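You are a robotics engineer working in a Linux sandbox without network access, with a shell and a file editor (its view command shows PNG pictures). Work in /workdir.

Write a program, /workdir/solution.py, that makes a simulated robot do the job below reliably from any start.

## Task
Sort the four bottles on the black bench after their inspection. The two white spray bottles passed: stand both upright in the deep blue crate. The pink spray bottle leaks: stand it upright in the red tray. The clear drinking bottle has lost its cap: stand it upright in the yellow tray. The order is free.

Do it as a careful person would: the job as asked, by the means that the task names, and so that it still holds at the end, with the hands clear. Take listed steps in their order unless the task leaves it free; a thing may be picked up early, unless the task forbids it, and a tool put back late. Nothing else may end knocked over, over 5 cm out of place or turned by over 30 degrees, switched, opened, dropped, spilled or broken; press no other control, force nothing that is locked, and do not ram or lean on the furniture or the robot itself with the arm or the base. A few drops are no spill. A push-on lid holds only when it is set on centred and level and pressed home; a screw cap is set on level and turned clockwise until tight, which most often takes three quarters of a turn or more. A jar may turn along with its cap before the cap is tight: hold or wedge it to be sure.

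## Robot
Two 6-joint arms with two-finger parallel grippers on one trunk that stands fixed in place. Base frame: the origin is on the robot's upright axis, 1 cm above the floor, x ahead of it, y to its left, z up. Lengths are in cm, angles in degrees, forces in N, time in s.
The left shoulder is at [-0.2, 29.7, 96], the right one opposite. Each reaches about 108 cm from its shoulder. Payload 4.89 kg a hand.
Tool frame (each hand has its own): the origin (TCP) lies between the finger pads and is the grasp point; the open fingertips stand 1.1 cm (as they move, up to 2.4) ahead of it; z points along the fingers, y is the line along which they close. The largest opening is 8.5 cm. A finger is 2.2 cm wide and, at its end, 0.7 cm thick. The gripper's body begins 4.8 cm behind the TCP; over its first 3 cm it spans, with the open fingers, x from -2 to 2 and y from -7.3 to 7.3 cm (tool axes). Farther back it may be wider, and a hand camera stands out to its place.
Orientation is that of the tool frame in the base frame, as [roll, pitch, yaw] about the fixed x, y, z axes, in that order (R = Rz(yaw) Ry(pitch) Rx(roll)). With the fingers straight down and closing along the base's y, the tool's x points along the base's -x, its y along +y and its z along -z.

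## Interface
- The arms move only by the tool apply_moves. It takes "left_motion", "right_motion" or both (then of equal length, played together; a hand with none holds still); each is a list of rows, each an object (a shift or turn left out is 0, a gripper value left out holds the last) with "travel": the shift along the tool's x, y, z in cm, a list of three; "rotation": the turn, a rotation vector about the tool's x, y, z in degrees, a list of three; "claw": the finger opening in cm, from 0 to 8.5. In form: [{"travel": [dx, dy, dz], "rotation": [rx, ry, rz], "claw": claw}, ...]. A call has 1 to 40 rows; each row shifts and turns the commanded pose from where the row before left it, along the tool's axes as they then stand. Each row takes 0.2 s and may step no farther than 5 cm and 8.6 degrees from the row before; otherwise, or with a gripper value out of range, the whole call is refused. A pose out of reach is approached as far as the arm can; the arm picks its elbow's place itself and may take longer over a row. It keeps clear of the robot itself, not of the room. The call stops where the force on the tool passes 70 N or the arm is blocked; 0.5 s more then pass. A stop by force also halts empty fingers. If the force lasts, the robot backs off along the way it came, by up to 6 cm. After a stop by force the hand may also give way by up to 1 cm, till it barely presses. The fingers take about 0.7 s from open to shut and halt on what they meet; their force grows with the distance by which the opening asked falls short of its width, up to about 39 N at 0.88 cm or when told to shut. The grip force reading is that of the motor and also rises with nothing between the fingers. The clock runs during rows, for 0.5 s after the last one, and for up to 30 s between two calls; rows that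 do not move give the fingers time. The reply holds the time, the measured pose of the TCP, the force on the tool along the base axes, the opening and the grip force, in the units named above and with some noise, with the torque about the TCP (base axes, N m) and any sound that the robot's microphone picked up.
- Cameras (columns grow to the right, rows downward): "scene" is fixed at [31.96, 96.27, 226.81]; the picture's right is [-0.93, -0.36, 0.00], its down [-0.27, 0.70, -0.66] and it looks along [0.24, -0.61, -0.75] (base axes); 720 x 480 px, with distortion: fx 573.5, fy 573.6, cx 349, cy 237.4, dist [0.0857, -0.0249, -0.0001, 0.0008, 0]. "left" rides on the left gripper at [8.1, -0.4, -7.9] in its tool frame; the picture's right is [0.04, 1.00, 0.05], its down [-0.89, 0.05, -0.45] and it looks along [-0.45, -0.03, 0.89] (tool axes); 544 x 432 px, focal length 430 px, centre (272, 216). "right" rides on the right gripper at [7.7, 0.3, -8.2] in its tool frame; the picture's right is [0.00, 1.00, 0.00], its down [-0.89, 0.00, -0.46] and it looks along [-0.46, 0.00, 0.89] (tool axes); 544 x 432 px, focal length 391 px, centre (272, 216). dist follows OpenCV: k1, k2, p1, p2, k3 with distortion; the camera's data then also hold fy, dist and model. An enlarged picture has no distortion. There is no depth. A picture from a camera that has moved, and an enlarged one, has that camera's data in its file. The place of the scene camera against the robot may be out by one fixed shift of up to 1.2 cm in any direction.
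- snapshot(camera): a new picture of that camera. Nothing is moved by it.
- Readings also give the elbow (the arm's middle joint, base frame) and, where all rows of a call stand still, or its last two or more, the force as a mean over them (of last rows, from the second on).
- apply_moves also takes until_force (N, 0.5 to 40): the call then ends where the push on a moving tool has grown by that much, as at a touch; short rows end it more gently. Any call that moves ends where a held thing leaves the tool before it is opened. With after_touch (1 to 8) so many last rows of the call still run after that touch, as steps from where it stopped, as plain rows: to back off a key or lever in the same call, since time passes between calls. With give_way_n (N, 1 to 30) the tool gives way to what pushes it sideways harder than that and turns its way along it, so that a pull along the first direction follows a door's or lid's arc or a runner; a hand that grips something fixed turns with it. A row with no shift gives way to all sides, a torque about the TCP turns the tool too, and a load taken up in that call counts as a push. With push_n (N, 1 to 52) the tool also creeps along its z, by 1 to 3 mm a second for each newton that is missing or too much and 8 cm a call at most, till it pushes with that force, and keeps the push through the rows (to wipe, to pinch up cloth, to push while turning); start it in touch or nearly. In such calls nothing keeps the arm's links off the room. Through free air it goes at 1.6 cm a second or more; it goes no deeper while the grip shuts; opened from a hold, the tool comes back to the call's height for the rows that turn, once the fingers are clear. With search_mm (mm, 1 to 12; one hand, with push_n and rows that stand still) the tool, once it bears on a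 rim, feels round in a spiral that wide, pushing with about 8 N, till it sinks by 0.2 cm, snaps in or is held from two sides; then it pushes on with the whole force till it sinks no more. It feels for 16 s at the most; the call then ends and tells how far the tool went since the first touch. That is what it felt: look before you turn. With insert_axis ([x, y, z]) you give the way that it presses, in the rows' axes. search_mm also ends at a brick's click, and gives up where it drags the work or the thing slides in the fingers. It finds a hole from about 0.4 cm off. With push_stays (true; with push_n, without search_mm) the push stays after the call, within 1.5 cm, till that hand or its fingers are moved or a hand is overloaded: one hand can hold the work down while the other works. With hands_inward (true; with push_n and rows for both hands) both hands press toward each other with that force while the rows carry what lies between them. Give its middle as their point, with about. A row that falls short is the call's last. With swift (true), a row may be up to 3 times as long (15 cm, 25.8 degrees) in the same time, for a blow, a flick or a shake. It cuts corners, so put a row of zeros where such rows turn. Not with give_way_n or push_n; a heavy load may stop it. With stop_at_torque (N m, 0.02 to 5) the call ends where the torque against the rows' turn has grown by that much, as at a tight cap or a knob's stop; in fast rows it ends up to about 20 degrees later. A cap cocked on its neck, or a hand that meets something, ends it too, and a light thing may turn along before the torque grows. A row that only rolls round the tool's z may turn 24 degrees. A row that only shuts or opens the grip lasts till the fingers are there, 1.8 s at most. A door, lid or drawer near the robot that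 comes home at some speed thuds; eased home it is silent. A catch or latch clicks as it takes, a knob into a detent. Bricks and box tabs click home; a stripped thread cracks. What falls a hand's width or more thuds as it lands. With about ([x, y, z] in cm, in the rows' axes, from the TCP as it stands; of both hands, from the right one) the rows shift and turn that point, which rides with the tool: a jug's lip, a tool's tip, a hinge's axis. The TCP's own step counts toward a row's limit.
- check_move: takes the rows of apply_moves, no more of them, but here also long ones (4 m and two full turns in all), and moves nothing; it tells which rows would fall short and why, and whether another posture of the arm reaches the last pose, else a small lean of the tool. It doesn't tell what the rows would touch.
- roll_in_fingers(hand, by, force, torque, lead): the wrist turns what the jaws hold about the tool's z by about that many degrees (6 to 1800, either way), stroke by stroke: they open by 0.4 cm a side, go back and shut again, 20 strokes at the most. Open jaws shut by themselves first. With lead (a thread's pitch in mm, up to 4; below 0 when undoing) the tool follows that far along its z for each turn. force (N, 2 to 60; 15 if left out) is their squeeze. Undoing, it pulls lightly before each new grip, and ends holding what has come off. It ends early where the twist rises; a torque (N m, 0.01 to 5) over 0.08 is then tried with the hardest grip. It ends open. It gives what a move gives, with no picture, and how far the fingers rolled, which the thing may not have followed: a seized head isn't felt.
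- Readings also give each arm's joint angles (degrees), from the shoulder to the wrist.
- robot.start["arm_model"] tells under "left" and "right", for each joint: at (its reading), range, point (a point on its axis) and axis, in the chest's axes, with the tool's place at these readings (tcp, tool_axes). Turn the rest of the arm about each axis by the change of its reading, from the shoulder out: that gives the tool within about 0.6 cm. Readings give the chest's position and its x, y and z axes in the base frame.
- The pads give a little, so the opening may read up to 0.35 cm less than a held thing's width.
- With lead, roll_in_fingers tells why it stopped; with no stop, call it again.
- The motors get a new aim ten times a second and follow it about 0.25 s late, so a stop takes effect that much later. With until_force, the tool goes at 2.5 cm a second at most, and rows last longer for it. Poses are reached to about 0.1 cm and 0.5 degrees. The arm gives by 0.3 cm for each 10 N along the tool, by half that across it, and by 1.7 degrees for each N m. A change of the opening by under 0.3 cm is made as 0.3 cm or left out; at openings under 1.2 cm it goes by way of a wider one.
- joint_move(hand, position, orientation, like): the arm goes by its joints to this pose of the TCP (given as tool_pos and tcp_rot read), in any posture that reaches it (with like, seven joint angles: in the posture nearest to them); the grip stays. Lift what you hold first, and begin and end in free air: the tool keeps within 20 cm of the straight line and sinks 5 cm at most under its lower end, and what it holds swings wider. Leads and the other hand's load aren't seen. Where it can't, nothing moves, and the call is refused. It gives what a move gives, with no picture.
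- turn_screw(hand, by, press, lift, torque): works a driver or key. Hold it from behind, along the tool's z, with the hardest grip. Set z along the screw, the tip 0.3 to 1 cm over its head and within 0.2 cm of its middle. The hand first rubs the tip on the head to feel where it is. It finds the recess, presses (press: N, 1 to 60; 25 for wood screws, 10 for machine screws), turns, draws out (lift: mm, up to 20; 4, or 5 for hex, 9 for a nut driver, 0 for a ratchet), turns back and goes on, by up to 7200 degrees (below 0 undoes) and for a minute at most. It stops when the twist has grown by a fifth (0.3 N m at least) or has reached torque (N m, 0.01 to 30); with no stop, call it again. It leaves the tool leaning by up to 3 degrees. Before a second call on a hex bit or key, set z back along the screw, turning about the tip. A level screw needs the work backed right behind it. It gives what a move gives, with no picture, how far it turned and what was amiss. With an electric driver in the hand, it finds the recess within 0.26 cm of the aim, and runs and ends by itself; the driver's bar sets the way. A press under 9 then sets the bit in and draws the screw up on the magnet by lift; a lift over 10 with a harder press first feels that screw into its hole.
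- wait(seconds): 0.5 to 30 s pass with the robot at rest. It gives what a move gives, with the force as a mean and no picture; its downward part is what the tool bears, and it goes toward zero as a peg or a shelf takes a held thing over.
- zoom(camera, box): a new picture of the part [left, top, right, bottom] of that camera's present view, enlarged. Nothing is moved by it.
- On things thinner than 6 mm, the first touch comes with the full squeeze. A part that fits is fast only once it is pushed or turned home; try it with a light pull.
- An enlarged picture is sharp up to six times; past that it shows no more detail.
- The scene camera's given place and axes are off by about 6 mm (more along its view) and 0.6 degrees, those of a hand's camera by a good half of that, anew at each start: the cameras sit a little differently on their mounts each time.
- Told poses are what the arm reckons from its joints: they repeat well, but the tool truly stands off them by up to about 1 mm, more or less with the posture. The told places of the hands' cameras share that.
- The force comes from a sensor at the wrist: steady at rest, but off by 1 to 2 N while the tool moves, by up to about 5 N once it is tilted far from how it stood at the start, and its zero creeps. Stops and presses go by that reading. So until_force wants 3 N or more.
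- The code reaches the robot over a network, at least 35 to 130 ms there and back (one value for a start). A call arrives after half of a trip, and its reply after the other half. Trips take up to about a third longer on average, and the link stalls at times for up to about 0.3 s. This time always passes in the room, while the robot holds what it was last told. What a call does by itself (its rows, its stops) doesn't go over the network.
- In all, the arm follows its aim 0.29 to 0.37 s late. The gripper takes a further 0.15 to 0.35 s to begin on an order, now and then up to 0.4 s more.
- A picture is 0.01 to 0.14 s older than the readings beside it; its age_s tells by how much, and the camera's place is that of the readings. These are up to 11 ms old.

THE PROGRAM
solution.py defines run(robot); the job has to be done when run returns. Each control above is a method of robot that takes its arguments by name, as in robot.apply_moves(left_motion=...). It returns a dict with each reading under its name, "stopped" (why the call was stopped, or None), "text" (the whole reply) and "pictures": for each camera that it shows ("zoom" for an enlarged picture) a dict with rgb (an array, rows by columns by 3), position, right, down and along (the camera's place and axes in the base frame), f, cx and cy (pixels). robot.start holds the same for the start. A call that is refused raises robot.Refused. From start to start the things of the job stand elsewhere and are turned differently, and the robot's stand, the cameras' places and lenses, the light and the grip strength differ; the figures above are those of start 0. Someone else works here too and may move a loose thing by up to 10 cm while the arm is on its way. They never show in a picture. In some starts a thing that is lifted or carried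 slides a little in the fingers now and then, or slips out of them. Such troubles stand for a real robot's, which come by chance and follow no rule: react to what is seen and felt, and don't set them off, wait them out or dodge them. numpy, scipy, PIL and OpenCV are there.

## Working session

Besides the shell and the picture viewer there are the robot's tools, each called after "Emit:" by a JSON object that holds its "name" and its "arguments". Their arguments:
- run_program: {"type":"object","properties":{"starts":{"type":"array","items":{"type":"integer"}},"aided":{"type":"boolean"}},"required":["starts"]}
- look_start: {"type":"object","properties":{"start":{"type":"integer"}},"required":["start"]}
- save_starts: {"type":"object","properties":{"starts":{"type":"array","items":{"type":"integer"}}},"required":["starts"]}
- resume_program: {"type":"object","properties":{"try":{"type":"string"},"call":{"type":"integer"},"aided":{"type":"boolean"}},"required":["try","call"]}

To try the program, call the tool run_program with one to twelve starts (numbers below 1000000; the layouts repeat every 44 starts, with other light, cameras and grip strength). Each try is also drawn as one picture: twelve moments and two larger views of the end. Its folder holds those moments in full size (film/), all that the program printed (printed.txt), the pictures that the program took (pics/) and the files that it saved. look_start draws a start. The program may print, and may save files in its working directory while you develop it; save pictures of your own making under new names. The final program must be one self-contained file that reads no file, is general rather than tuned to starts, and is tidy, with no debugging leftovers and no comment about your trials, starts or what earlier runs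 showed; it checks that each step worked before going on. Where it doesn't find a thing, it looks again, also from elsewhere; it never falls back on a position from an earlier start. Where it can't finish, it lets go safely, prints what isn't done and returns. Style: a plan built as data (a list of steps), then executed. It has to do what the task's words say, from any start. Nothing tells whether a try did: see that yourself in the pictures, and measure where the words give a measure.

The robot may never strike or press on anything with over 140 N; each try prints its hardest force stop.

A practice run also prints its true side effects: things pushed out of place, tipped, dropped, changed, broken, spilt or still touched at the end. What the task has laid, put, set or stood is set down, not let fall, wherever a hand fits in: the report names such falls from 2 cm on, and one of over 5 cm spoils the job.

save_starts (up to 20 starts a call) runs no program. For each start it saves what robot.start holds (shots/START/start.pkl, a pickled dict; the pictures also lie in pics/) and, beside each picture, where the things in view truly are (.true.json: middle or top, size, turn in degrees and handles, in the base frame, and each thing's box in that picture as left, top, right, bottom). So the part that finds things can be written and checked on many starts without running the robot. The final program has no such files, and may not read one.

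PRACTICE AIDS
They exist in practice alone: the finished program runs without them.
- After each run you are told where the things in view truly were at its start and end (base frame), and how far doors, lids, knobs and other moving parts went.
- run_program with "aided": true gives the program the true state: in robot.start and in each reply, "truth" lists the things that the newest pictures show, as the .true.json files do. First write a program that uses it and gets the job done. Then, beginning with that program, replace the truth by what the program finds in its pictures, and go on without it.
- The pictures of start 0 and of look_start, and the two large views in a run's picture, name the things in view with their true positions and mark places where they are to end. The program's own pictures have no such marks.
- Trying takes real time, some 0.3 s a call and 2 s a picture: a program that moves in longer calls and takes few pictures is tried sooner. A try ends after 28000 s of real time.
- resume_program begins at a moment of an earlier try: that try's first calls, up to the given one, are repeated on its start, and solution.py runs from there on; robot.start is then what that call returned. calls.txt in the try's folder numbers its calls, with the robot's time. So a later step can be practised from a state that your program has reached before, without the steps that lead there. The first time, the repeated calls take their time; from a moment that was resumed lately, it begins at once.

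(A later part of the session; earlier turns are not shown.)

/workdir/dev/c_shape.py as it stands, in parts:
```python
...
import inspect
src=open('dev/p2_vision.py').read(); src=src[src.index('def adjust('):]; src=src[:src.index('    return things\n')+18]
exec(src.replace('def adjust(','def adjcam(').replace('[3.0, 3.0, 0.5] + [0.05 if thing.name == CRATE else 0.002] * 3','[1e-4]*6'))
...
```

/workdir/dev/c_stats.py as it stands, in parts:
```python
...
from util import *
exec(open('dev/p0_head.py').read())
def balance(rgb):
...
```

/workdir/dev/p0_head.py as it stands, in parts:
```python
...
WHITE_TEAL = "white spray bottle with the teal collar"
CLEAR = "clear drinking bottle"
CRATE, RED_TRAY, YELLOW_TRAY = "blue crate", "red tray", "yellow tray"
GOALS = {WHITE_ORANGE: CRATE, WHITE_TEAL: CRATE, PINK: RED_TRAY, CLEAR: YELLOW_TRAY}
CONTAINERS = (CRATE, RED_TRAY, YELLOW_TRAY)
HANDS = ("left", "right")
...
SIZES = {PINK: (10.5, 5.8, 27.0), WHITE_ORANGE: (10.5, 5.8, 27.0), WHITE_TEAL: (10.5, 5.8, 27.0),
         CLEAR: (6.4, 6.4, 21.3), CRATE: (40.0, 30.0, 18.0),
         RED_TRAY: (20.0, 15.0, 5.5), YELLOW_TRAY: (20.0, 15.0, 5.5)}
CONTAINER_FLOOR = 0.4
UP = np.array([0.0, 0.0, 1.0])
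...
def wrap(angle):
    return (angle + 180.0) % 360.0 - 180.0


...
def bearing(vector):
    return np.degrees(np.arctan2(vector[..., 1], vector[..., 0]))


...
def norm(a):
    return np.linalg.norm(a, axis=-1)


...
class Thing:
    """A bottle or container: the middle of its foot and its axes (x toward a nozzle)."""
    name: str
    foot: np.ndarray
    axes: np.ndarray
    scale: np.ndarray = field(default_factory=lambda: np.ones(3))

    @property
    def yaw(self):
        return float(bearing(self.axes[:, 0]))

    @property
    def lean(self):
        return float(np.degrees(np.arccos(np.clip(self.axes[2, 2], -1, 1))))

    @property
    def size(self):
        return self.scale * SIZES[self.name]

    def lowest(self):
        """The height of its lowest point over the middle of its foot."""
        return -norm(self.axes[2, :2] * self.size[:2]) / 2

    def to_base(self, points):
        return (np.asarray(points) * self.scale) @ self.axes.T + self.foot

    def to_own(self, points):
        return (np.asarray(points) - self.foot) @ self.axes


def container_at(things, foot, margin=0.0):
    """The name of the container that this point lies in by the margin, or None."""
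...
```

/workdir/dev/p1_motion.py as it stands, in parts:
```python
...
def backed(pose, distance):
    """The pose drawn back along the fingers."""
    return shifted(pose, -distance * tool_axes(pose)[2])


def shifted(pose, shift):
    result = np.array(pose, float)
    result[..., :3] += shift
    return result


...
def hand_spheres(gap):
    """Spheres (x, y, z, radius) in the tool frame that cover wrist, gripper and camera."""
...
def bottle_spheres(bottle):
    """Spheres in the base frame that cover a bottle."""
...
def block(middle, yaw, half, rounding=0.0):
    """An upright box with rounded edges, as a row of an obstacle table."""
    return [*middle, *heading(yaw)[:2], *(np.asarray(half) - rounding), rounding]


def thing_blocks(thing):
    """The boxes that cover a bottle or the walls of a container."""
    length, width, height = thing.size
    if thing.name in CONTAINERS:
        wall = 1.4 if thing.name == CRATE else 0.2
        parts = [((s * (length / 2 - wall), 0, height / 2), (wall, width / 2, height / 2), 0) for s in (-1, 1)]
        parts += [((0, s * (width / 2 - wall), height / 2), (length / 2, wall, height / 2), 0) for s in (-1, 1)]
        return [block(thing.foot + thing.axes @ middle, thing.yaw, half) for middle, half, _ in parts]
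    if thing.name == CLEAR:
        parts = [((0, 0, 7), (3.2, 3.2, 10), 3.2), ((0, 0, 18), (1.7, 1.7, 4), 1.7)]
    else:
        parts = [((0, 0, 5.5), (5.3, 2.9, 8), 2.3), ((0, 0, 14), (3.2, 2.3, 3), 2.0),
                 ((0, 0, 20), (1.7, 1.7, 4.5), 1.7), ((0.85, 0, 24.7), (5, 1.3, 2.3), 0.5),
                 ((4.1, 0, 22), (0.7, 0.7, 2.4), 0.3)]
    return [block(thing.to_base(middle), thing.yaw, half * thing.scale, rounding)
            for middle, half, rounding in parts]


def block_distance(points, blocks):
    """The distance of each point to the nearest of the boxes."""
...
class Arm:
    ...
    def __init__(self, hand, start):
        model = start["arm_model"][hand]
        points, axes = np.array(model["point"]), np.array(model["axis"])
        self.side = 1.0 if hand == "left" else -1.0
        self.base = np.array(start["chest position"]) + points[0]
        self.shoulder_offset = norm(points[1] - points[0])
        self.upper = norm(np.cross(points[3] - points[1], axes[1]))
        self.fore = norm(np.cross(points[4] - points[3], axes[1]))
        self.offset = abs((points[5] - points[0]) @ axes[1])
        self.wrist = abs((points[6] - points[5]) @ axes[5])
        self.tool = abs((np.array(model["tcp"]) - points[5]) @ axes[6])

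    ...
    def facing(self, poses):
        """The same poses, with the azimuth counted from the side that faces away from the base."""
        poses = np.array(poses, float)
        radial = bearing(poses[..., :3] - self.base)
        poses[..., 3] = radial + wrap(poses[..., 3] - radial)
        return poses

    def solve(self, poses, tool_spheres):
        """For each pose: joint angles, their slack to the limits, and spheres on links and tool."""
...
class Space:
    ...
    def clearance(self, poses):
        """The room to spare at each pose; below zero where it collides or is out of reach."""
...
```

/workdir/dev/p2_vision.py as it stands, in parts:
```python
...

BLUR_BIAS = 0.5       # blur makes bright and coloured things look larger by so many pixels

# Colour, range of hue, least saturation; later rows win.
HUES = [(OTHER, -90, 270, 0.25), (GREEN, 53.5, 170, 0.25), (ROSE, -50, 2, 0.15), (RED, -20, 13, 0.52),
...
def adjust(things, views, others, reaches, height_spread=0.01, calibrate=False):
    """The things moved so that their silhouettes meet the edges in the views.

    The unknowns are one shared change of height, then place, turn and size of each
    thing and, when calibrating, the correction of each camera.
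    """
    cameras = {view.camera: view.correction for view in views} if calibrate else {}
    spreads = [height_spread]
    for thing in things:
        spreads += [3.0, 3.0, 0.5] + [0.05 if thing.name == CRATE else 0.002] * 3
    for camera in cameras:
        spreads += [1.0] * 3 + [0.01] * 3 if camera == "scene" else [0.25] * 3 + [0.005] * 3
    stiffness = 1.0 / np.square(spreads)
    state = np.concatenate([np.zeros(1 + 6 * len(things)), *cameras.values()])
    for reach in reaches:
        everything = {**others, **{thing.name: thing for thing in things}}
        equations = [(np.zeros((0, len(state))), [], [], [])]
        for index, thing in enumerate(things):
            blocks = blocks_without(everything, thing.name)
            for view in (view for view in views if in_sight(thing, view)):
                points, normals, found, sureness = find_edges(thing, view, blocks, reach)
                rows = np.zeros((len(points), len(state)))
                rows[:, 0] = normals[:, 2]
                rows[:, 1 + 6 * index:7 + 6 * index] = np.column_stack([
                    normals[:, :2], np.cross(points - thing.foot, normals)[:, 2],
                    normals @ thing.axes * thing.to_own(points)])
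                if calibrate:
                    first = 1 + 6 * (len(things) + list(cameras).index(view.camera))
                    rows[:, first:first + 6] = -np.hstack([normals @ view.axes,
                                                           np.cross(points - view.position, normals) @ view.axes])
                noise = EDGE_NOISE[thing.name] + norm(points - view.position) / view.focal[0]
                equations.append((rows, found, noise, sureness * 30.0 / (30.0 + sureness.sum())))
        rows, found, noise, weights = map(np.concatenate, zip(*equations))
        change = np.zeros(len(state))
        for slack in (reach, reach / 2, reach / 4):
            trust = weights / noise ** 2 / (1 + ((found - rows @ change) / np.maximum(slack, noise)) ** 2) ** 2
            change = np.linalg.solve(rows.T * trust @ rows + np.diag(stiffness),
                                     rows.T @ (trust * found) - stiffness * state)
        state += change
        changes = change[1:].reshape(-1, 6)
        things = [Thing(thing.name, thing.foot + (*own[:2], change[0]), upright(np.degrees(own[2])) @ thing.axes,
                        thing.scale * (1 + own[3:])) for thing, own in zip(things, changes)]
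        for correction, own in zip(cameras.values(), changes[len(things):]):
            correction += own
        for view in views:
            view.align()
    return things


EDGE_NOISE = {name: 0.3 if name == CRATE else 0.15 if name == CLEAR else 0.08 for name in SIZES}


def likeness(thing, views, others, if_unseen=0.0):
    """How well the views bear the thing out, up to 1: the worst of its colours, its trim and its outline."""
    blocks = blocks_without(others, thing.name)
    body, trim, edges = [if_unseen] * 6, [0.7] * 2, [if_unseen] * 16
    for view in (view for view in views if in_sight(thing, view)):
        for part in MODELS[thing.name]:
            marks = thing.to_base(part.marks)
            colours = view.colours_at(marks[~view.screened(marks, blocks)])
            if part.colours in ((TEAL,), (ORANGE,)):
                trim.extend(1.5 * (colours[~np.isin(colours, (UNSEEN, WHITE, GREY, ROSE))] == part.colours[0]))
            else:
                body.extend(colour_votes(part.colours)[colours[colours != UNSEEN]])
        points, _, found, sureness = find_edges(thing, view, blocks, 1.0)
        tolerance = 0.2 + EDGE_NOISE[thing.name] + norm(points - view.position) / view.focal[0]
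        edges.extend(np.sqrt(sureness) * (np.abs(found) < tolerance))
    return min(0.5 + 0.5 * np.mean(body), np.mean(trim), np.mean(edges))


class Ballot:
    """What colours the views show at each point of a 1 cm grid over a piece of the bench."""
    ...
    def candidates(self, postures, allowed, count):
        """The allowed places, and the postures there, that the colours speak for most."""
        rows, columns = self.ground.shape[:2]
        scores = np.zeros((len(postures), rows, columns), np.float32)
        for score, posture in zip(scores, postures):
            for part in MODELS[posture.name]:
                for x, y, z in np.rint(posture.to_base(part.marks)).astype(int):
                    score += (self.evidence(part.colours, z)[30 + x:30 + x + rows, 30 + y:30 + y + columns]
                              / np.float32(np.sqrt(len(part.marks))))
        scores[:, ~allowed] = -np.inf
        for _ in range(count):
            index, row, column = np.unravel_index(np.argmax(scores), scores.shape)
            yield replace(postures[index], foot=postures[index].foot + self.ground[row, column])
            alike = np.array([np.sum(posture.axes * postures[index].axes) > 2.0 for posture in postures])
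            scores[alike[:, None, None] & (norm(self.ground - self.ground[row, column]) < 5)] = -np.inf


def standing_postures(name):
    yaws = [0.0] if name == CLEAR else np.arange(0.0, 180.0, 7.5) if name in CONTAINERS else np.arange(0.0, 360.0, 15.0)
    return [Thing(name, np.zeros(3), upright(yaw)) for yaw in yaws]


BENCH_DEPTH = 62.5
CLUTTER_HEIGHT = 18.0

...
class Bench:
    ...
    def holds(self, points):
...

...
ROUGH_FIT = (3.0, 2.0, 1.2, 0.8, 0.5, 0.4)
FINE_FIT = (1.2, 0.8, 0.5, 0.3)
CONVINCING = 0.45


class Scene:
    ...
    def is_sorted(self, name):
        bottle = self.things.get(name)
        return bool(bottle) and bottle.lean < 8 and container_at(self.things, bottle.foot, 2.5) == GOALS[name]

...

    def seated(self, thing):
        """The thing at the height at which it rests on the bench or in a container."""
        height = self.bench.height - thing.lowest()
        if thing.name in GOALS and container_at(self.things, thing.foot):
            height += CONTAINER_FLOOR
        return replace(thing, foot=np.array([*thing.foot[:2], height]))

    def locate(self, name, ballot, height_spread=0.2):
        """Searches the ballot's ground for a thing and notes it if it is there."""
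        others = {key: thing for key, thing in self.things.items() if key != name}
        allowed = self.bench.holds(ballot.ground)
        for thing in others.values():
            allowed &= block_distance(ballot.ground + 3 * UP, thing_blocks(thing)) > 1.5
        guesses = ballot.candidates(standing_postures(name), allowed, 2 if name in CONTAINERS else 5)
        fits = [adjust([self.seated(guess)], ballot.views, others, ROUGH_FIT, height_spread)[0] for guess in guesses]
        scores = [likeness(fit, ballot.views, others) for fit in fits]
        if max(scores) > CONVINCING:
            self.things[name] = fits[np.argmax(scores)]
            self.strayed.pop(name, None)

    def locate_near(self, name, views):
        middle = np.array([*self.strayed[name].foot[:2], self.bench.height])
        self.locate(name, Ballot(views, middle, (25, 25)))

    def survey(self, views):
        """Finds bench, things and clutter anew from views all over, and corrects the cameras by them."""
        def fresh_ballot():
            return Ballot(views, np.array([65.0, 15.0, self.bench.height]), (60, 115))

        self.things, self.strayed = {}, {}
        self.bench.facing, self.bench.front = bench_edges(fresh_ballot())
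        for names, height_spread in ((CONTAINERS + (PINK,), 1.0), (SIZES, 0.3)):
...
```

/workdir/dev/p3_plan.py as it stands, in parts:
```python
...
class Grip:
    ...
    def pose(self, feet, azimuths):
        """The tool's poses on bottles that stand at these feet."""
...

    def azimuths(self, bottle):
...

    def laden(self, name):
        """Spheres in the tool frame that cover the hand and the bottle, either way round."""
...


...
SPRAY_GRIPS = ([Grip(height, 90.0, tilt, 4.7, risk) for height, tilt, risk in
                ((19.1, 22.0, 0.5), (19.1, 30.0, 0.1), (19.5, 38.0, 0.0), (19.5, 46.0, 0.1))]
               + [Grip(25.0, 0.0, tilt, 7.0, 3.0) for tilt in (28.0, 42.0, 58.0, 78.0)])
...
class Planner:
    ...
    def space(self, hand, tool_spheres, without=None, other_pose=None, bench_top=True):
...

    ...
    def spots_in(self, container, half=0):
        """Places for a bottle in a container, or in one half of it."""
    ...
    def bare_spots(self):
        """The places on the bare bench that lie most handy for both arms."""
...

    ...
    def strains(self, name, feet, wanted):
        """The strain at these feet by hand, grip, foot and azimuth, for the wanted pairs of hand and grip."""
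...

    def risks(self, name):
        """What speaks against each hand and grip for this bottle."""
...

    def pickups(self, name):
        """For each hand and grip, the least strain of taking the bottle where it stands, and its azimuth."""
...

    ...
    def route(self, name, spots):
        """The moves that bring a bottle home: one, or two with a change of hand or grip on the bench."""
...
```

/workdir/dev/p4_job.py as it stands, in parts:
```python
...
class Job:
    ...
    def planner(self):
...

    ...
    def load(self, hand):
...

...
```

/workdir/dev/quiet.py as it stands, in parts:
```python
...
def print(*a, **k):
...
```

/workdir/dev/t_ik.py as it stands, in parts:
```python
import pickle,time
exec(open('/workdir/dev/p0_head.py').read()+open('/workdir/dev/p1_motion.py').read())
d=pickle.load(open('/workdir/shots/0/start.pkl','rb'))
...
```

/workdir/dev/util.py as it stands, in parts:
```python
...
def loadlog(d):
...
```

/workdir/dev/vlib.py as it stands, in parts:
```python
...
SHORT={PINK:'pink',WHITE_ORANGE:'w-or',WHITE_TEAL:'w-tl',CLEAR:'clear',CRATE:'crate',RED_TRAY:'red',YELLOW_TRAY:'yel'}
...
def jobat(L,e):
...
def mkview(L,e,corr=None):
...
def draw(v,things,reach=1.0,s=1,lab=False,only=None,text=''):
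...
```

View /workdir/runs/011_start9/film.png

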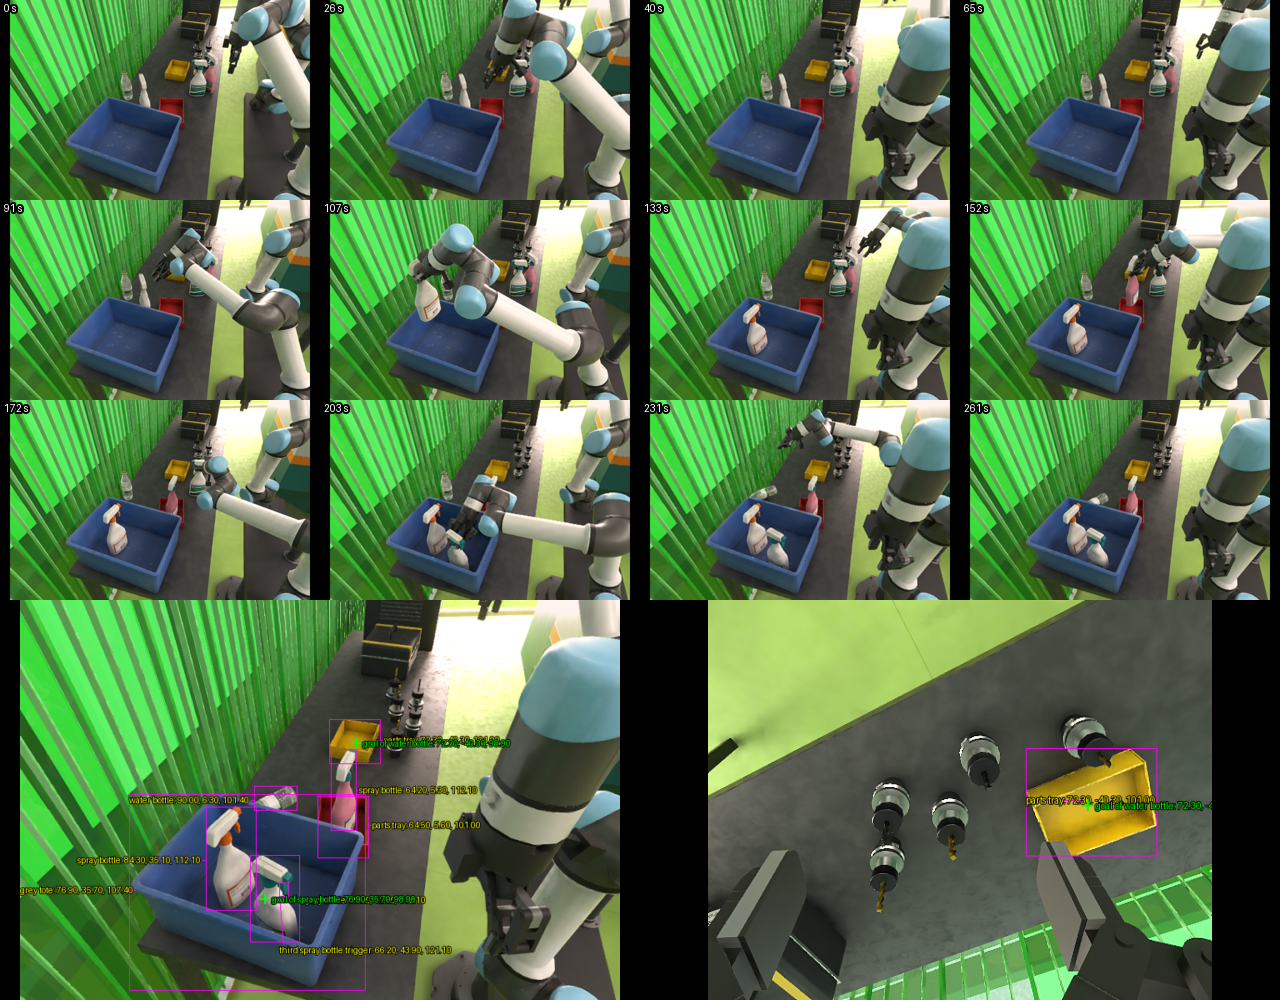

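```bash
cd /workdir && python3 - <<'E'
exec(open('dev/vlib.py').read())
L=loadlog('runs/011_start25')
e=L['log'][-1]; j=jobat(L,e); P=j.planner()
for n,t in j.scene.things.items(): print(SHORT[n],t.foot,round(t.yaw))
print(np.array(j.scene.bench.clutter)[:,:2].round().tolist())
b=j.scene.things[WHITE_TEAL]
for hand in HANDS:
  arm=j.arms[hand]
  for g in SPRAY_GRIPS:
    for az in g.azimuths(b):
        p=arm.facing(g.pose(b.foot,az)); side=abs(p[3]-bearing(p[:3]-arm.base))
        em=P.space(hand,hand_spheres(g.opening),WHITE_TEAL); la=P.space(hand,g.laden(WHITE_TEAL),WHITE_TEAL,bench_top=False)
        print(hand,g.turn,g.tilt,round(wrap(az)),round(side),np.array([la.clearance(p),la.clearance(shifted(p,7*UP)),em.clearance(p),em.clearance(backed(p,10))]),arm.solve(p[None],hand_spheres(3))[0][0].round()) if hand=='right' else 0
E
```

```text
crate [88.03 28.39 97.43] -3
red [ 78.54 -52.24  97.43] 171
yel [54.33 15.11 97.43] 178
pink [ 78.37 -52.07  97.83] -38
w-or [78.18 29.33 97.84] -93
w-tl [ 54.86 -39.09  97.43] 70
clear [52.62 15.35 97.98] -44
[[47.0, -49.0], [48.0, -79.0], [49.0, -60.0], [40.0, -38.0], [39.0, -64.0]]
right 90.0 22.0 160 157 [-1. -1. -1. -1.] [ -15.   40.   41.   13.   86. -178.]
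right 90.0 22.0 -20 23 [-1.25  3.   -1.25  2.41] [ -6. -16. 137. 189. 103.   5.]
right 90.0 30.0 160 157 [-1. -1. -1. -1.] [ -15.   35.   45.   20.   86. -178.]
right 90.0 30.0 -20 23 [-0.97  3.31 -0.97  4.12] [ -7. -19. 133. 173. 101.   7.]
right 90.0 38.0 160 157 [-1. -1. -1. -1.] [ -15.   30.   49.   27.   86. -177.]
right 90.0 38.0 -20 23 [0.16 3.31 0.16 4.42] [ -8. -21. 127. 158.  99.   7.]
right 90.0 46.0 160 157 [-1. -1. -1. -1.] [ -14.   25.   54.   35.   86. -176.]
right 90.0 46.0 -20 23 [1.44 3.31 1.44 5.34] [ -9. -20. 122. 145.  98.   8.]
right 0.0 28.0 70 68 [2.65 3.31 2.65 6.49] [ -41.   -6.   94.   54.   34. -129.]
right 0.0 28.0 -110 114 [3.31 3.31 4.81 1.8 ] [ 10.  18.  65.  40. 140. 141.]
right 0.0 42.0 70 68 [ 3.31  3.31  5.32 10.16] [ -36.   -7.   92.   67.   45. -114.]
right 0.0 42.0 -110 114 [3.31 3.31 7.63 4.7 ] [  7.  13.  68.  55. 132. 127.]
right 0.0 58.0 70 67 [3.31 3.31 8.18 9.82] [ -29.   -7.   88.   75.   59. -101.]
right 0.0 58.0 -110 113 [3.31 3.31 8.78 8.07] [  2.   8.  71.  66. 120. 115.]
right 0.0 78.0 70 67 [3.31 3.31 8.6  9.69] [-19.  -4.  82.  78.  78. -89.]
right 0.0 78.0 -110 113 [3.31 3.31 9.02 9.67] [ -6.   2.  75.  74. 102. 103.]
```

```bash
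cd /workdir && python3 - <<'E'
exec(open('dev/vlib.py').read())
L=loadlog('runs/011_start25')
e=L['log'][-1]; j=jobat(L,e); P=j.planner()
name=WHITE_TEAL
print(len(P.bench.bare), P.bare_spots()[:,:2].round().tolist())
pick=P.pickups(name); print(pick[0]); risks=P.risks(name)
spots=P.spots_in(CRATE)
home=P.strains(name,spots,np.isfinite(risks)); print(home.min((2,3)))
stops=P.strains(name,P.bare_spots(),np.isfinite(risks)); print(stops.min((2,3)))
print(P.route(name,spots))
import glob
for d in sorted(glob.glob('runs/01[01]_*')):
    L=pickle.load(open(d+'/log.pkl','rb')); print(d,len(L['log'][-1]['bench']['bare']),len(L['log'][-1]['bench']['clutter']))
E
```

```text
138 [[55.0, -5.0], [50.0, 0.0], [60.0, -5.0], [50.0, -5.0], [55.0, -10.0], [60.0, -10.0], [50.0, -10.0], [65.0, -5.0], [55.0, -15.0], [65.0, -10.0], [60.0, -15.0], [45.0, -10.0], [50.0, -15.0], [70.0, 0.0], [70.0, -5.0], [65.0, -15.0], [55.0, -20.0], [45.0, -15.0], [60.0, -20.0], [70.0, -10.0], [50.0, -20.0], [65.0, -20.0], [70.0, -15.0], [45.0, -20.0], [55.0, -25.0], [75.0, 0.0], [60.0, -25.0], [75.0, 5.0], [75.0, -5.0], [50.0, -25.0], [75.0, -10.0], [70.0, -20.0], [65.0, -25.0], [45.0, -25.0], [75.0, -15.0], [55.0, -30.0], [60.0, -30.0], [50.0, -30.0], [70.0, -25.0], [80.0, 0.0], [65.0, -30.0], [75.0, -20.0], [80.0, 5.0], [80.0, -5.0], [80.0, -10.0]]
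[[ inf  inf  inf  inf  inf  inf  inf  inf]
 [ inf  inf  inf 2.36 0.79 0.43 0.43 0.43]]
[[inf inf inf inf inf inf inf inf]
 [inf inf inf inf inf inf inf inf]]
[[0.01 0.   0.   0.   0.   0.   0.   0.11]
 [0.09 0.05 0.02 0.01 0.01 0.   0.   0.  ]]
[]
runs/010_start0 145 9
runs/010_start7 67 8
runs/011_start1 167 6
runs/011_start10 156 14
runs/011_start13 118 13
runs/011_start17 151 7
runs/011_start21 157 9
runs/011_start25 138 5
runs/011_start28 130 8
runs/011_start33 133 8
runs/011_start5 105 6
runs/011_start9 102 6
```

```bash
cd /workdir && ls shots/9 shots/9/pics | head -20; ls runs | tr '\n' ' '; python3 - <<'E'
exec(open('dev/vlib.py').read())
import glob
for d in sorted(glob.glob('runs/01[01]_*')):
    s=d.split('start')[1]
    L=pickle.load(open(d+'/log.pkl','rb'))
    e=[e for e in L['log'] if len(e['belief'])==7][0]
    tr=[]
    for f in glob.glob(f'shots/{s}/pics/*scene.true.json'):
        t=json.load(open(f)); tr+= t if isinstance(t,list) else t['things']
    C=np.array([t['centre'][:2] for t in tr if 'centre' in t])
    print(s,len(C),{SHORT[n]:round(float(norm(C-t['foot'][:2]).min()),1) for n,t in e['belief'].items()})
E
```

```text
shots/9:
pics
start.pkl

shots/9/pics:
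000_left.json
000_left.png
000_left.true.json
000_right.json
000_right.png
000_right.true.json
000_scene.json
000_scene.png
000_scene.true.json
003_start0 004_start0 005_start13 005_start4 005_start5 005_start8 006_start0 006_start11 006_start12 006_start14 006_start17 006_start2 006_start21 006_start24 006_start3 006_start6 006_start7 006_start9 007_start9 008_start9 009_start13 009_start21 009_start5 009_start9 010_start0 010_start7 011_start1 011_start10 011_start13 011_start17 011_start21 011_start25 011_start28 011_start33 011_start5 011_start9 0 9 {'crate': 0.1, 'red': 0.2, 'yel': 0.1, 'pink': 0.3, 'w-or': 0.3, 'w-tl': 0.3, 'clear': 0.1}
7 8 {'crate': 0.0, 'red': 0.2, 'yel': 0.1, 'pink': 0.3, 'w-or': 0.3, 'w-tl': 0.2, 'clear': 0.2}
1 9 {'crate': 0.2, 'red': 0.0, 'yel': 0.2, 'pink': 0.2, 'w-or': 0.3, 'w-tl': 0.2, 'clear': 0.0}
10 11 {'crate': 0.0, 'red': 0.1, 'yel': 0.2, 'pink': 0.3, 'w-or': 0.2, 'w-tl': 0.3, 'clear': 0.1}
13 9 {'crate': 0.2, 'red': 0.1, 'yel': 0.1, 'pink': 0.3, 'w-or': 0.3, 'w-tl': 0.2, 'clear': 0.2}
17 9 {'crate': 0.1, 'red': 0.0, 'yel': 0.2, 'pink': 0.3, 'w-or': 0.2, 'w-tl': 0.2, 'clear': 0.2}
21 11 {'crate': 0.1, 'red': 0.0, 'yel': 0.2, 'pink': 0.4, 'w-or': 0.2, 'w-tl': 0.3, 'clear': 0.1}
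25 11 {'crate': 0.2, 'red': 0.1, 'yel': 0.1, 'pink': 0.4, 'w-or': 0.1, 'w-tl': 0.2, 'clear': 0.0}
28 9 {'crate': 0.2, 'red': 0.0, 'yel': 0.1, 'pink': 0.1, 'w-or': 0.3, 'w-tl': 0.2, 'clear': 0.1}
33 9 {'crate': 0.3, 'red': 0.1, 'yel': 0.1, 'pink': 0.2, 'w-or': 0.3, 'w-tl': 0.4, 'clear': 0.0}
5 9 {'crate': 0.3, 'red': 0.2, 'yel': 0.2, 'pink': 0.2, 'w-or': 0.4, 'w-tl': 0.3, 'clear': 0.1}
9 9 {'crate': 0.2, 'red': 0.1, 'yel': 0.2, 'pink': 0.3, 'w-or': 0.4, 'w-tl': 0.4, 'clear': 0.1}
```

View /workdir/runs/006_start9/film.png

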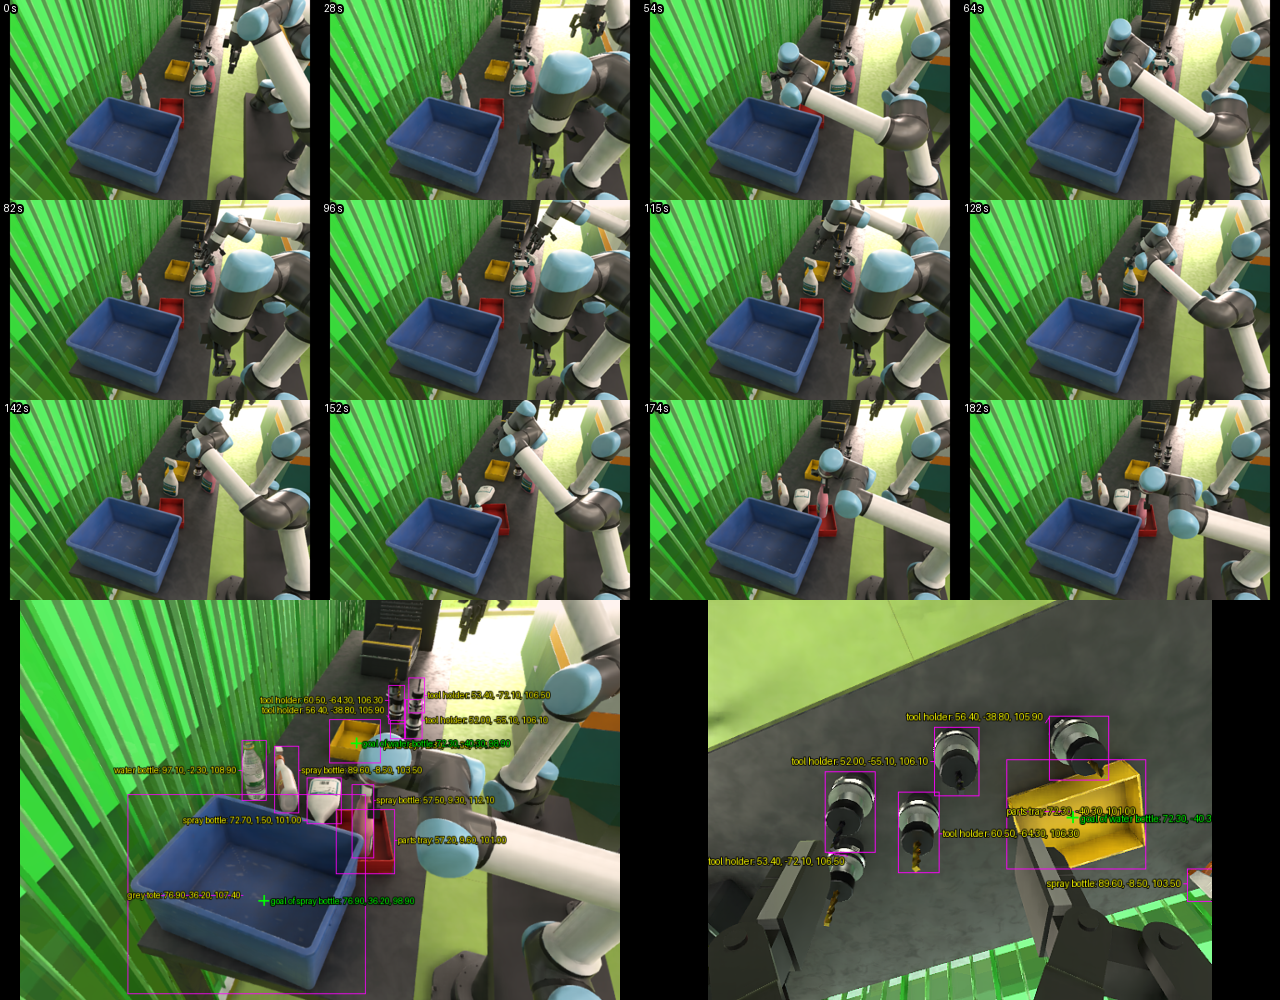

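```bash
cd /workdir && mkdir -p dev/v1 && cp dev/p?_*.py dev/v1/ && cat > dev/ed.py <<'E'
def edit(f, *pairs):
    s = open('/workdir/dev/' + f).read()
    for a, b in zip(pairs[::2], pairs[1::2]):
        if isinstance(a, tuple):
            assert s.count(a[0]) == 1, (s.count(a[0]), a[0])
            i = s.index(a[0]); k = s.index(a[1], i) if a[1] else len(s)
            s = s[:i] + b + s[k:]
        else:
            assert s.count(a) == 1, (s.count(a), a)
            s = s.replace(a, b)
    open('/workdir/dev/' + f, 'w').write(s)
E
python3 - <<'E'
exec(open('/workdir/dev/ed.py').read())
edit('p0_head.py',
('''    def lowest(self):''','''    def to_base'''), '',
'''    @property
    def size(self):''','''    @property
    def fallen(self):
        return self.lean > 8.0

    @property
    def size(self):''')
edit('p1_motion.py',
('''        wall = 1.4 if''','''    if thing.name == CLEAR:
        parts'''),
'''        wall = 1.0 if thing.name == CRATE else 0.2
        walls = [((s * (length / 2 - wall), 0, height / 2), (wall, width / 2, height / 2)) for s in (-1, 1)]
        walls += [((0, s * (width / 2 - wall), height / 2), (length / 2, wall, height / 2)) for s in (-1, 1)]
        return [block(thing.foot + thing.axes @ middle, thing.yaw, half) for middle, half in walls]
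    if thing.fallen:
        return [block(middle, 0, [radius] * 3, radius) for *middle, radius in bottle_spheres(thing)]
''')
edit('p2_vision.py',
'''EDGE_NOISE = {name: 0.3 if name == CRATE else 0.15 if name == CLEAR else 0.08 for name in SIZES}


''','',
'''BLUR_BIAS = 0.5       # blur makes bright and coloured things look larger by so many pixels
''','''BLUR_BIAS = 0.5       # blur makes bright and coloured things look larger by so many pixels
EDGE_NOISE = {name: 0.3 if name == CRATE else 0.15 if name == CLEAR else 0.08 for name in SIZES}
''',
'''        spreads += [3.0, 3.0, 0.5] + [0.05 if thing.name == CRATE else 0.002] * 3
''','''        spreads += [3.0, 3.0, 1.0, 0.15, 0.15, 0.5] if thing.fallen else [3.0, 3.0, 1e-4, 1e-5, 1e-5, 0.5]
        spreads += [0.05 if thing.name == CRATE else 0.002] * 3
''',
'np.zeros(1 + 6 * len(things))','np.zeros(1 + 9 * len(things))',
('''                rows[:, 1 + 6 * index''','''                    rows[:, first:first'''),
'''                rows[:, 1 + 9 * index:10 + 9 * index] = np.hstack([
                    normals, np.cross(points - thing.foot, normals), normals @ thing.axes * thing.to_own(points)])
                if calibrate:
                    first = 1 + 9 * len(things) + 6 * list(cameras).index(view.camera)
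''',
('''        changes = change[1:].reshape''','''            correction += own'''),
'''        of_things, of_cameras = np.split(change[1:], [9 * len(things)])
        things = [Thing(thing.name, thing.foot + shift + change[0] * UP,
                        Rotation.from_rotvec(turn).as_matrix() @ thing.axes, thing.scale * (1 + growth))
                  for thing, (shift, turn, growth) in zip(things, of_things.reshape(-1, 3, 3))]
        for correction, own in zip(cameras.values(), of_cameras.reshape(-1, 6)):
''',
'''            alike = np.array([np.sum(posture.axes * postures[index].axes) > 2.0 for posture in postures])
''','''            alike = np.array([np.sum(posture.axes * postures[index].axes) > 2.0 for posture in postures])
''',
'''BENCH_DEPTH = 62.5
''','''def fallen_postures(name):
    """A bottle that lies on the bench, rests on a rim or leans on a wall, in all directions."""
    postures = []
    for roll in (0.0,) if name == CLEAR else (0.0, 90.0, 180.0, 270.0):
        for lean in (90.0, 70.0, 25.0):
            for toward in np.arange(0.0, 360.0, 12.0):
                axes = Rotation.from_euler("zyz", (roll, lean, toward), degrees=True).as_matrix()
                postures.append(Thing(name, UP * norm(axes[2, :2] * SIZES[name][:2]) / 2, axes))
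    return postures


BENCH_DEPTH = 62.5
''',
'''bottle.lean < 8 and''','''not bottle.fallen and''',
('''    def seated(self, thing):''','''    def locate_near'''),
'''    def seated(self, thing):
        """The thing at the height at which it rests, if it stands on the bench or in a container."""
        if thing.fallen:
            return thing
        inside = thing.name in GOALS and container_at(self.things, thing.foot)
        return replace(thing, foot=np.array([*thing.foot[:2], self.bench.height + CONTAINER_FLOOR * bool(inside)]))

    def best_fit(self, postures, ballot, count, height_spread=0.2):
        """The likeness and the thing, for the place and posture on the ballot's ground that fit best."""
        others = {name: thing for name, thing in self.things.items() if name != postures[0].name}
        allowed = self.bench.holds(ballot.ground)
        for thing in others.values():
            if not (postures[0].fallen and thing.name in CONTAINERS):
                allowed &= block_distance(ballot.ground + 3 * UP, thing_blocks(thing)) > 1.5
        fits = [adjust([self.seated(guess)], ballot.views, others, ROUGH_FIT, height_spread)[0]
                for guess in ballot.candidates(postures, allowed, count)]
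        return max(((likeness(fit, ballot.views, others) * (fit.fallen == postures[0].fallen), fit) for fit in fits),
                   key=lambda option: option[0])

    def locate(self, name, ballot, height_spread=0.2):
        """Searches the ballot's ground for a thing and notes it if it is there."""
        score, fit = self.best_fit(standing_postures(name), ballot, 2 if name in CONTAINERS else 5, height_spread)
        if name in GOALS and score < BEYOND_DOUBT:
            fallen_score, fallen = self.best_fit(fallen_postures(name), ballot, 8, height_spread)
            if fallen_score > score + 0.03:
                score, fit = fallen_score, fallen
        if score > CONVINCING:
            self.things[name] = fit
            self.strayed.pop(name, None)

''',
'''CONVINCING = 0.45
''','''CONVINCING = 0.45
BEYOND_DOUBT = 0.7
''')
E
python3 - <<'E'
exec(open('/workdir/dev/vlib.py').read())
L=loadlog('runs/011_start9')
print([(i,e['cam'],e['tag']) for i,e in enumerate(L['log'])][42:])
E=L['log'][43:47]; V=[mkview(L,e) for e in E]; j=jobat(L,E[0])
b=Ballot(V,np.array([95,-3,j.scene.bench.height]),(25,25))
t=time.time(); s,f=j.scene.best_fit(standing_postures(CLEAR),b,5); print(s,f.foot,time.time()-t); likeness(f,V,j.scene.things); print(likeness.last)
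t=time.time(); s,f=j.scene.best_fit(fallen_postures(CLEAR),b,8); print(s,f.foot,f.lean,f.to_base([0,0,10.65]),time.time()-t); likeness(f,V,j.scene.things); print(likeness.last)
j.scene.things[CLEAR]=f
cv2.imwrite('dev/v.png',np.hstack([draw(v,j.scene.things,only=CLEAR) for v in V[:3]]))
E
cat dev/mont.py
```

```text
[(42, 'right', 'approach'), (43, 'left', 'view_from'), (44, 'right', 'view_from'), (45, 'right', 'view_from'), (46, 'scene', 'view_scene'), (47, 'left', 'inspect'), (48, 'right', 'inspect'), (49, 'scene', 'inspect')]
0.2624019255441447 [85.84 -0.11 98.21] 0.14296889305114746
[(-0.32, 142), (0.7, 2), (0.26, 297)]
0.7 [ 84.29  -2.76 101.21] 88.89453661381647 [ 89.89   6.3  101.41] 0.2630636692047119
[(0.75, 125), (0.7, 2), (0.78, 263)]
import sys,cv2,numpy as np
def mont(ims,cols,out,scale=1.0):
    h=max(i.shape[0] for i in ims);w=max(i.shape[1] for i in ims)
    rows=(len(ims)+cols-1)//cols
    M=np.zeros((rows*h,cols*w,3),np.uint8)
    for k,i in enumerate(ims):
        M[k//cols*h:k//cols*h+i.shape[0],k%cols*w:k%cols*w+i.shape[1]]=i
    if scale!=1: M=cv2.resize(M,None,fx=scale,fy=scale,interpolation=cv2.INTER_AREA)
    cv2.imwrite(out,M)
if __name__=='__main__':
    ims=[]
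    for f in sys.argv[3:]:
        i=cv2.imread(f); cv2.putText(i,f.split('/')[-1][:-4],(5,18),0,0.6,(0,0,255),2); ims.append(i)
    mont(ims,int(sys.argv[1]),'/workdir/dev/v.png',float(sys.argv[2]))
```

View /workdir/dev/v.png

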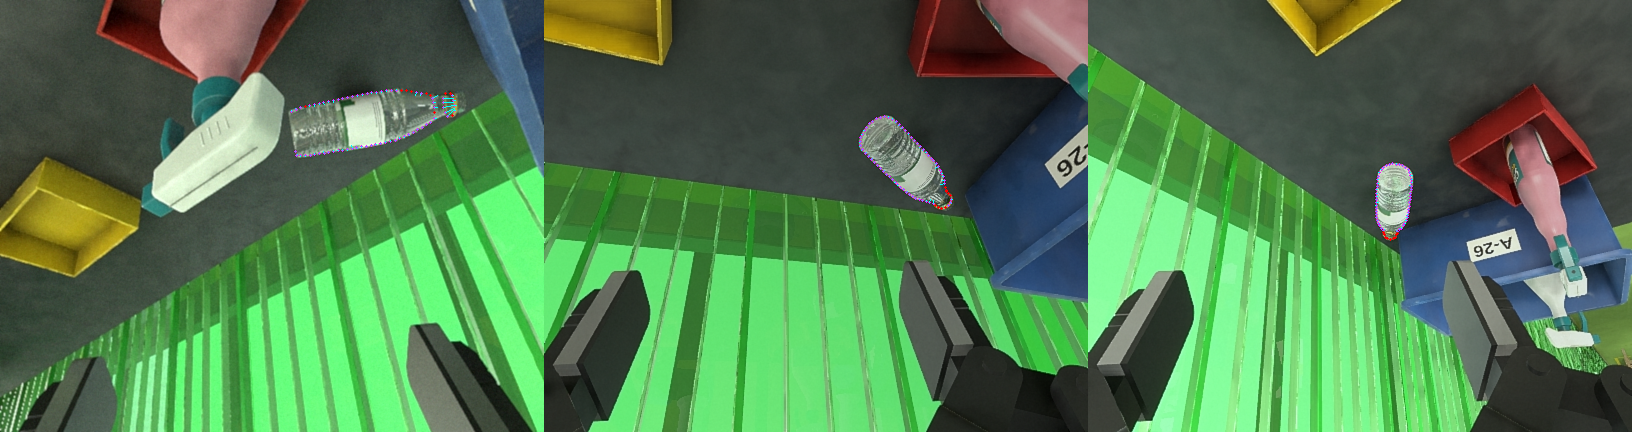

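```bash
cd /workdir && python3 - <<'E'
exec(open('/workdir/dev/ed.py').read())
edit('p2_vision.py','[if_unseen] * 6, [0.7] * 2,','[if_unseen] * 6, [1.0],')
exec(open('/workdir/dev/vlib.py').read())
L=loadlog('runs/011_start9')
E=L['log'][43:47]; V=[mkview(L,e) for e in E]; j=jobat(L,L['log'][47])
f=j.scene.things[CLEAR]; print(f.foot, likeness(f,V,j.scene.things), likeness.last)
import glob
for d in sorted(glob.glob('runs/011_*')):
    L=loadlog(d); e0=[e for e in L['log'] if len(e['belief'])==7][0]
    V=[mkview(L,e,e0['corr']) for e in L['log'][:22]]; j=jobat(L,e0)
    print(d,{SHORT[n]:round(float(likeness(t,V,j.scene.things)),2) for n,t in j.scene.things.items()})
print(L['start']['arm_model']['left']['range'])
E
```

```text
[64.06  5.08 98.59] 0.5 [(0.0, 6), (1.0, 1), (0.58, 84)]
runs/011_start1 {'crate': 0.89, 'red': 0.98, 'yel': 0.96, 'pink': 0.93, 'w-or': 0.92, 'w-tl': 0.87, 'clear': 0.75}
runs/011_start10 {'crate': 0.97, 'red': 0.98, 'yel': 0.97, 'pink': 0.89, 'w-or': 0.94, 'w-tl': 0.88, 'clear': 0.81}
runs/011_start13 {'crate': 0.95, 'red': 0.96, 'yel': 0.91, 'pink': 0.85, 'w-or': 0.9, 'w-tl': 0.85, 'clear': 0.71}
runs/011_start17 {'crate': 0.91, 'red': 0.95, 'yel': 0.97, 'pink': 0.89, 'w-or': 0.93, 'w-tl': 0.82, 'clear': 0.82}
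runs/011_start21 {'crate': 0.89, 'red': 0.96, 'yel': 0.97, 'pink': 0.88, 'w-or': 0.92, 'w-tl': 0.9, 'clear': 0.84}
runs/011_start25 {'crate': 0.94, 'red': 0.97, 'yel': 0.98, 'pink': 0.92, 'w-or': 0.93, 'w-tl': 0.91, 'clear': 0.84}
runs/011_start28 {'crate': 0.96, 'red': 0.92, 'yel': 0.98, 'pink': 0.81, 'w-or': 0.95, 'w-tl': 0.93, 'clear': 0.85}
runs/011_start33 {'crate': 0.94, 'red': 0.96, 'yel': 0.98, 'pink': 0.82, 'w-or': 0.91, 'w-tl': 0.88, 'clear': 0.77}
runs/011_start5 {'crate': 0.93, 'red': 0.96, 'yel': 0.95, 'pink': 0.86, 'w-or': 0.91, 'w-tl': 0.89, 'clear': 0.84}
runs/011_start9 {'crate': 0.93, 'red': 0.97, 'yel': 0.96, 'pink': 0.82, 'w-or': 0.94, 'w-tl': 0.83, 'clear': 0.84}
[[-170.0, 170.0], [-95.0, 112.0], [0.0, 0.0], [2.0, 164.0], [-66.0, 273.0], [-170.0, 170.0], [-175.0, 175.0]]
```

```bash
cd /workdir && python3 - <<'E'
exec(open('/workdir/dev/vlib.py').read())
for s in (13,21,25,9):
    L=pickle.load(open(f'runs/011_start{s}/log.pkl','rb'))
    last=None
    for i,e in enumerate(L['log']):
        t=e['belief'].get(CLEAR)
        if t and (last is None or norm(t['foot']-last)>0.25): print(s,i,e['tag'],t['foot']); last=t['foot']
E
grep -A5 '^clear' runs/011_start21/detail.txt | head -7; for d in runs/00[5-9]_*; do echo $d $(grep -i -c slip $d/printed.txt); done | grep -v ' 0$'
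```

```text
13 22 approach [75.92 82.1  97.08]
13 49 approach [78.17 75.73 97.11]
13 52 carry [78.13 75.76 97.36]
13 53 confirm [97.7  29.8  97.48]
13 55 inspect [97.4  30.22 97.66]
21 22 approach [ 74.98 -25.04  97.39]
21 47 approach [ 79.09 -37.89  97.34]
21 51 confirm [ 86.21 -62.75  97.79]
25 22 approach [92.5  -1.6  97.43]
25 41 approach [92.5  -1.16 97.42]
25 45 confirm [52.33 15.18 97.83]
25 47 inspect [52.62 15.35 97.98]
9 22 approach [97.02 -2.31 98.22]
9 47 inspect [64.06  5.08 98.59]
clear right h19.8 turn0 tilt55 az 15>-15 [ 86. -63.  98.] cost 4.7
   approach 211.8 pic 43 gap 6.99 F [-0.7, -0.4, 0.0] 
   grip 217.4 pic 43 gap 3.0 F [-0.3, -1.5, 0.2] 
   lift 220.1 pic 43 gap 2.69 F [-0.5, -0.8, -6.1] 
   carry 224.7 pic 43 gap 7.08 F [-0.9, -0.2, -0.4] 
plan () 224.7 cpu 0.0 missing ['clear']
--
```

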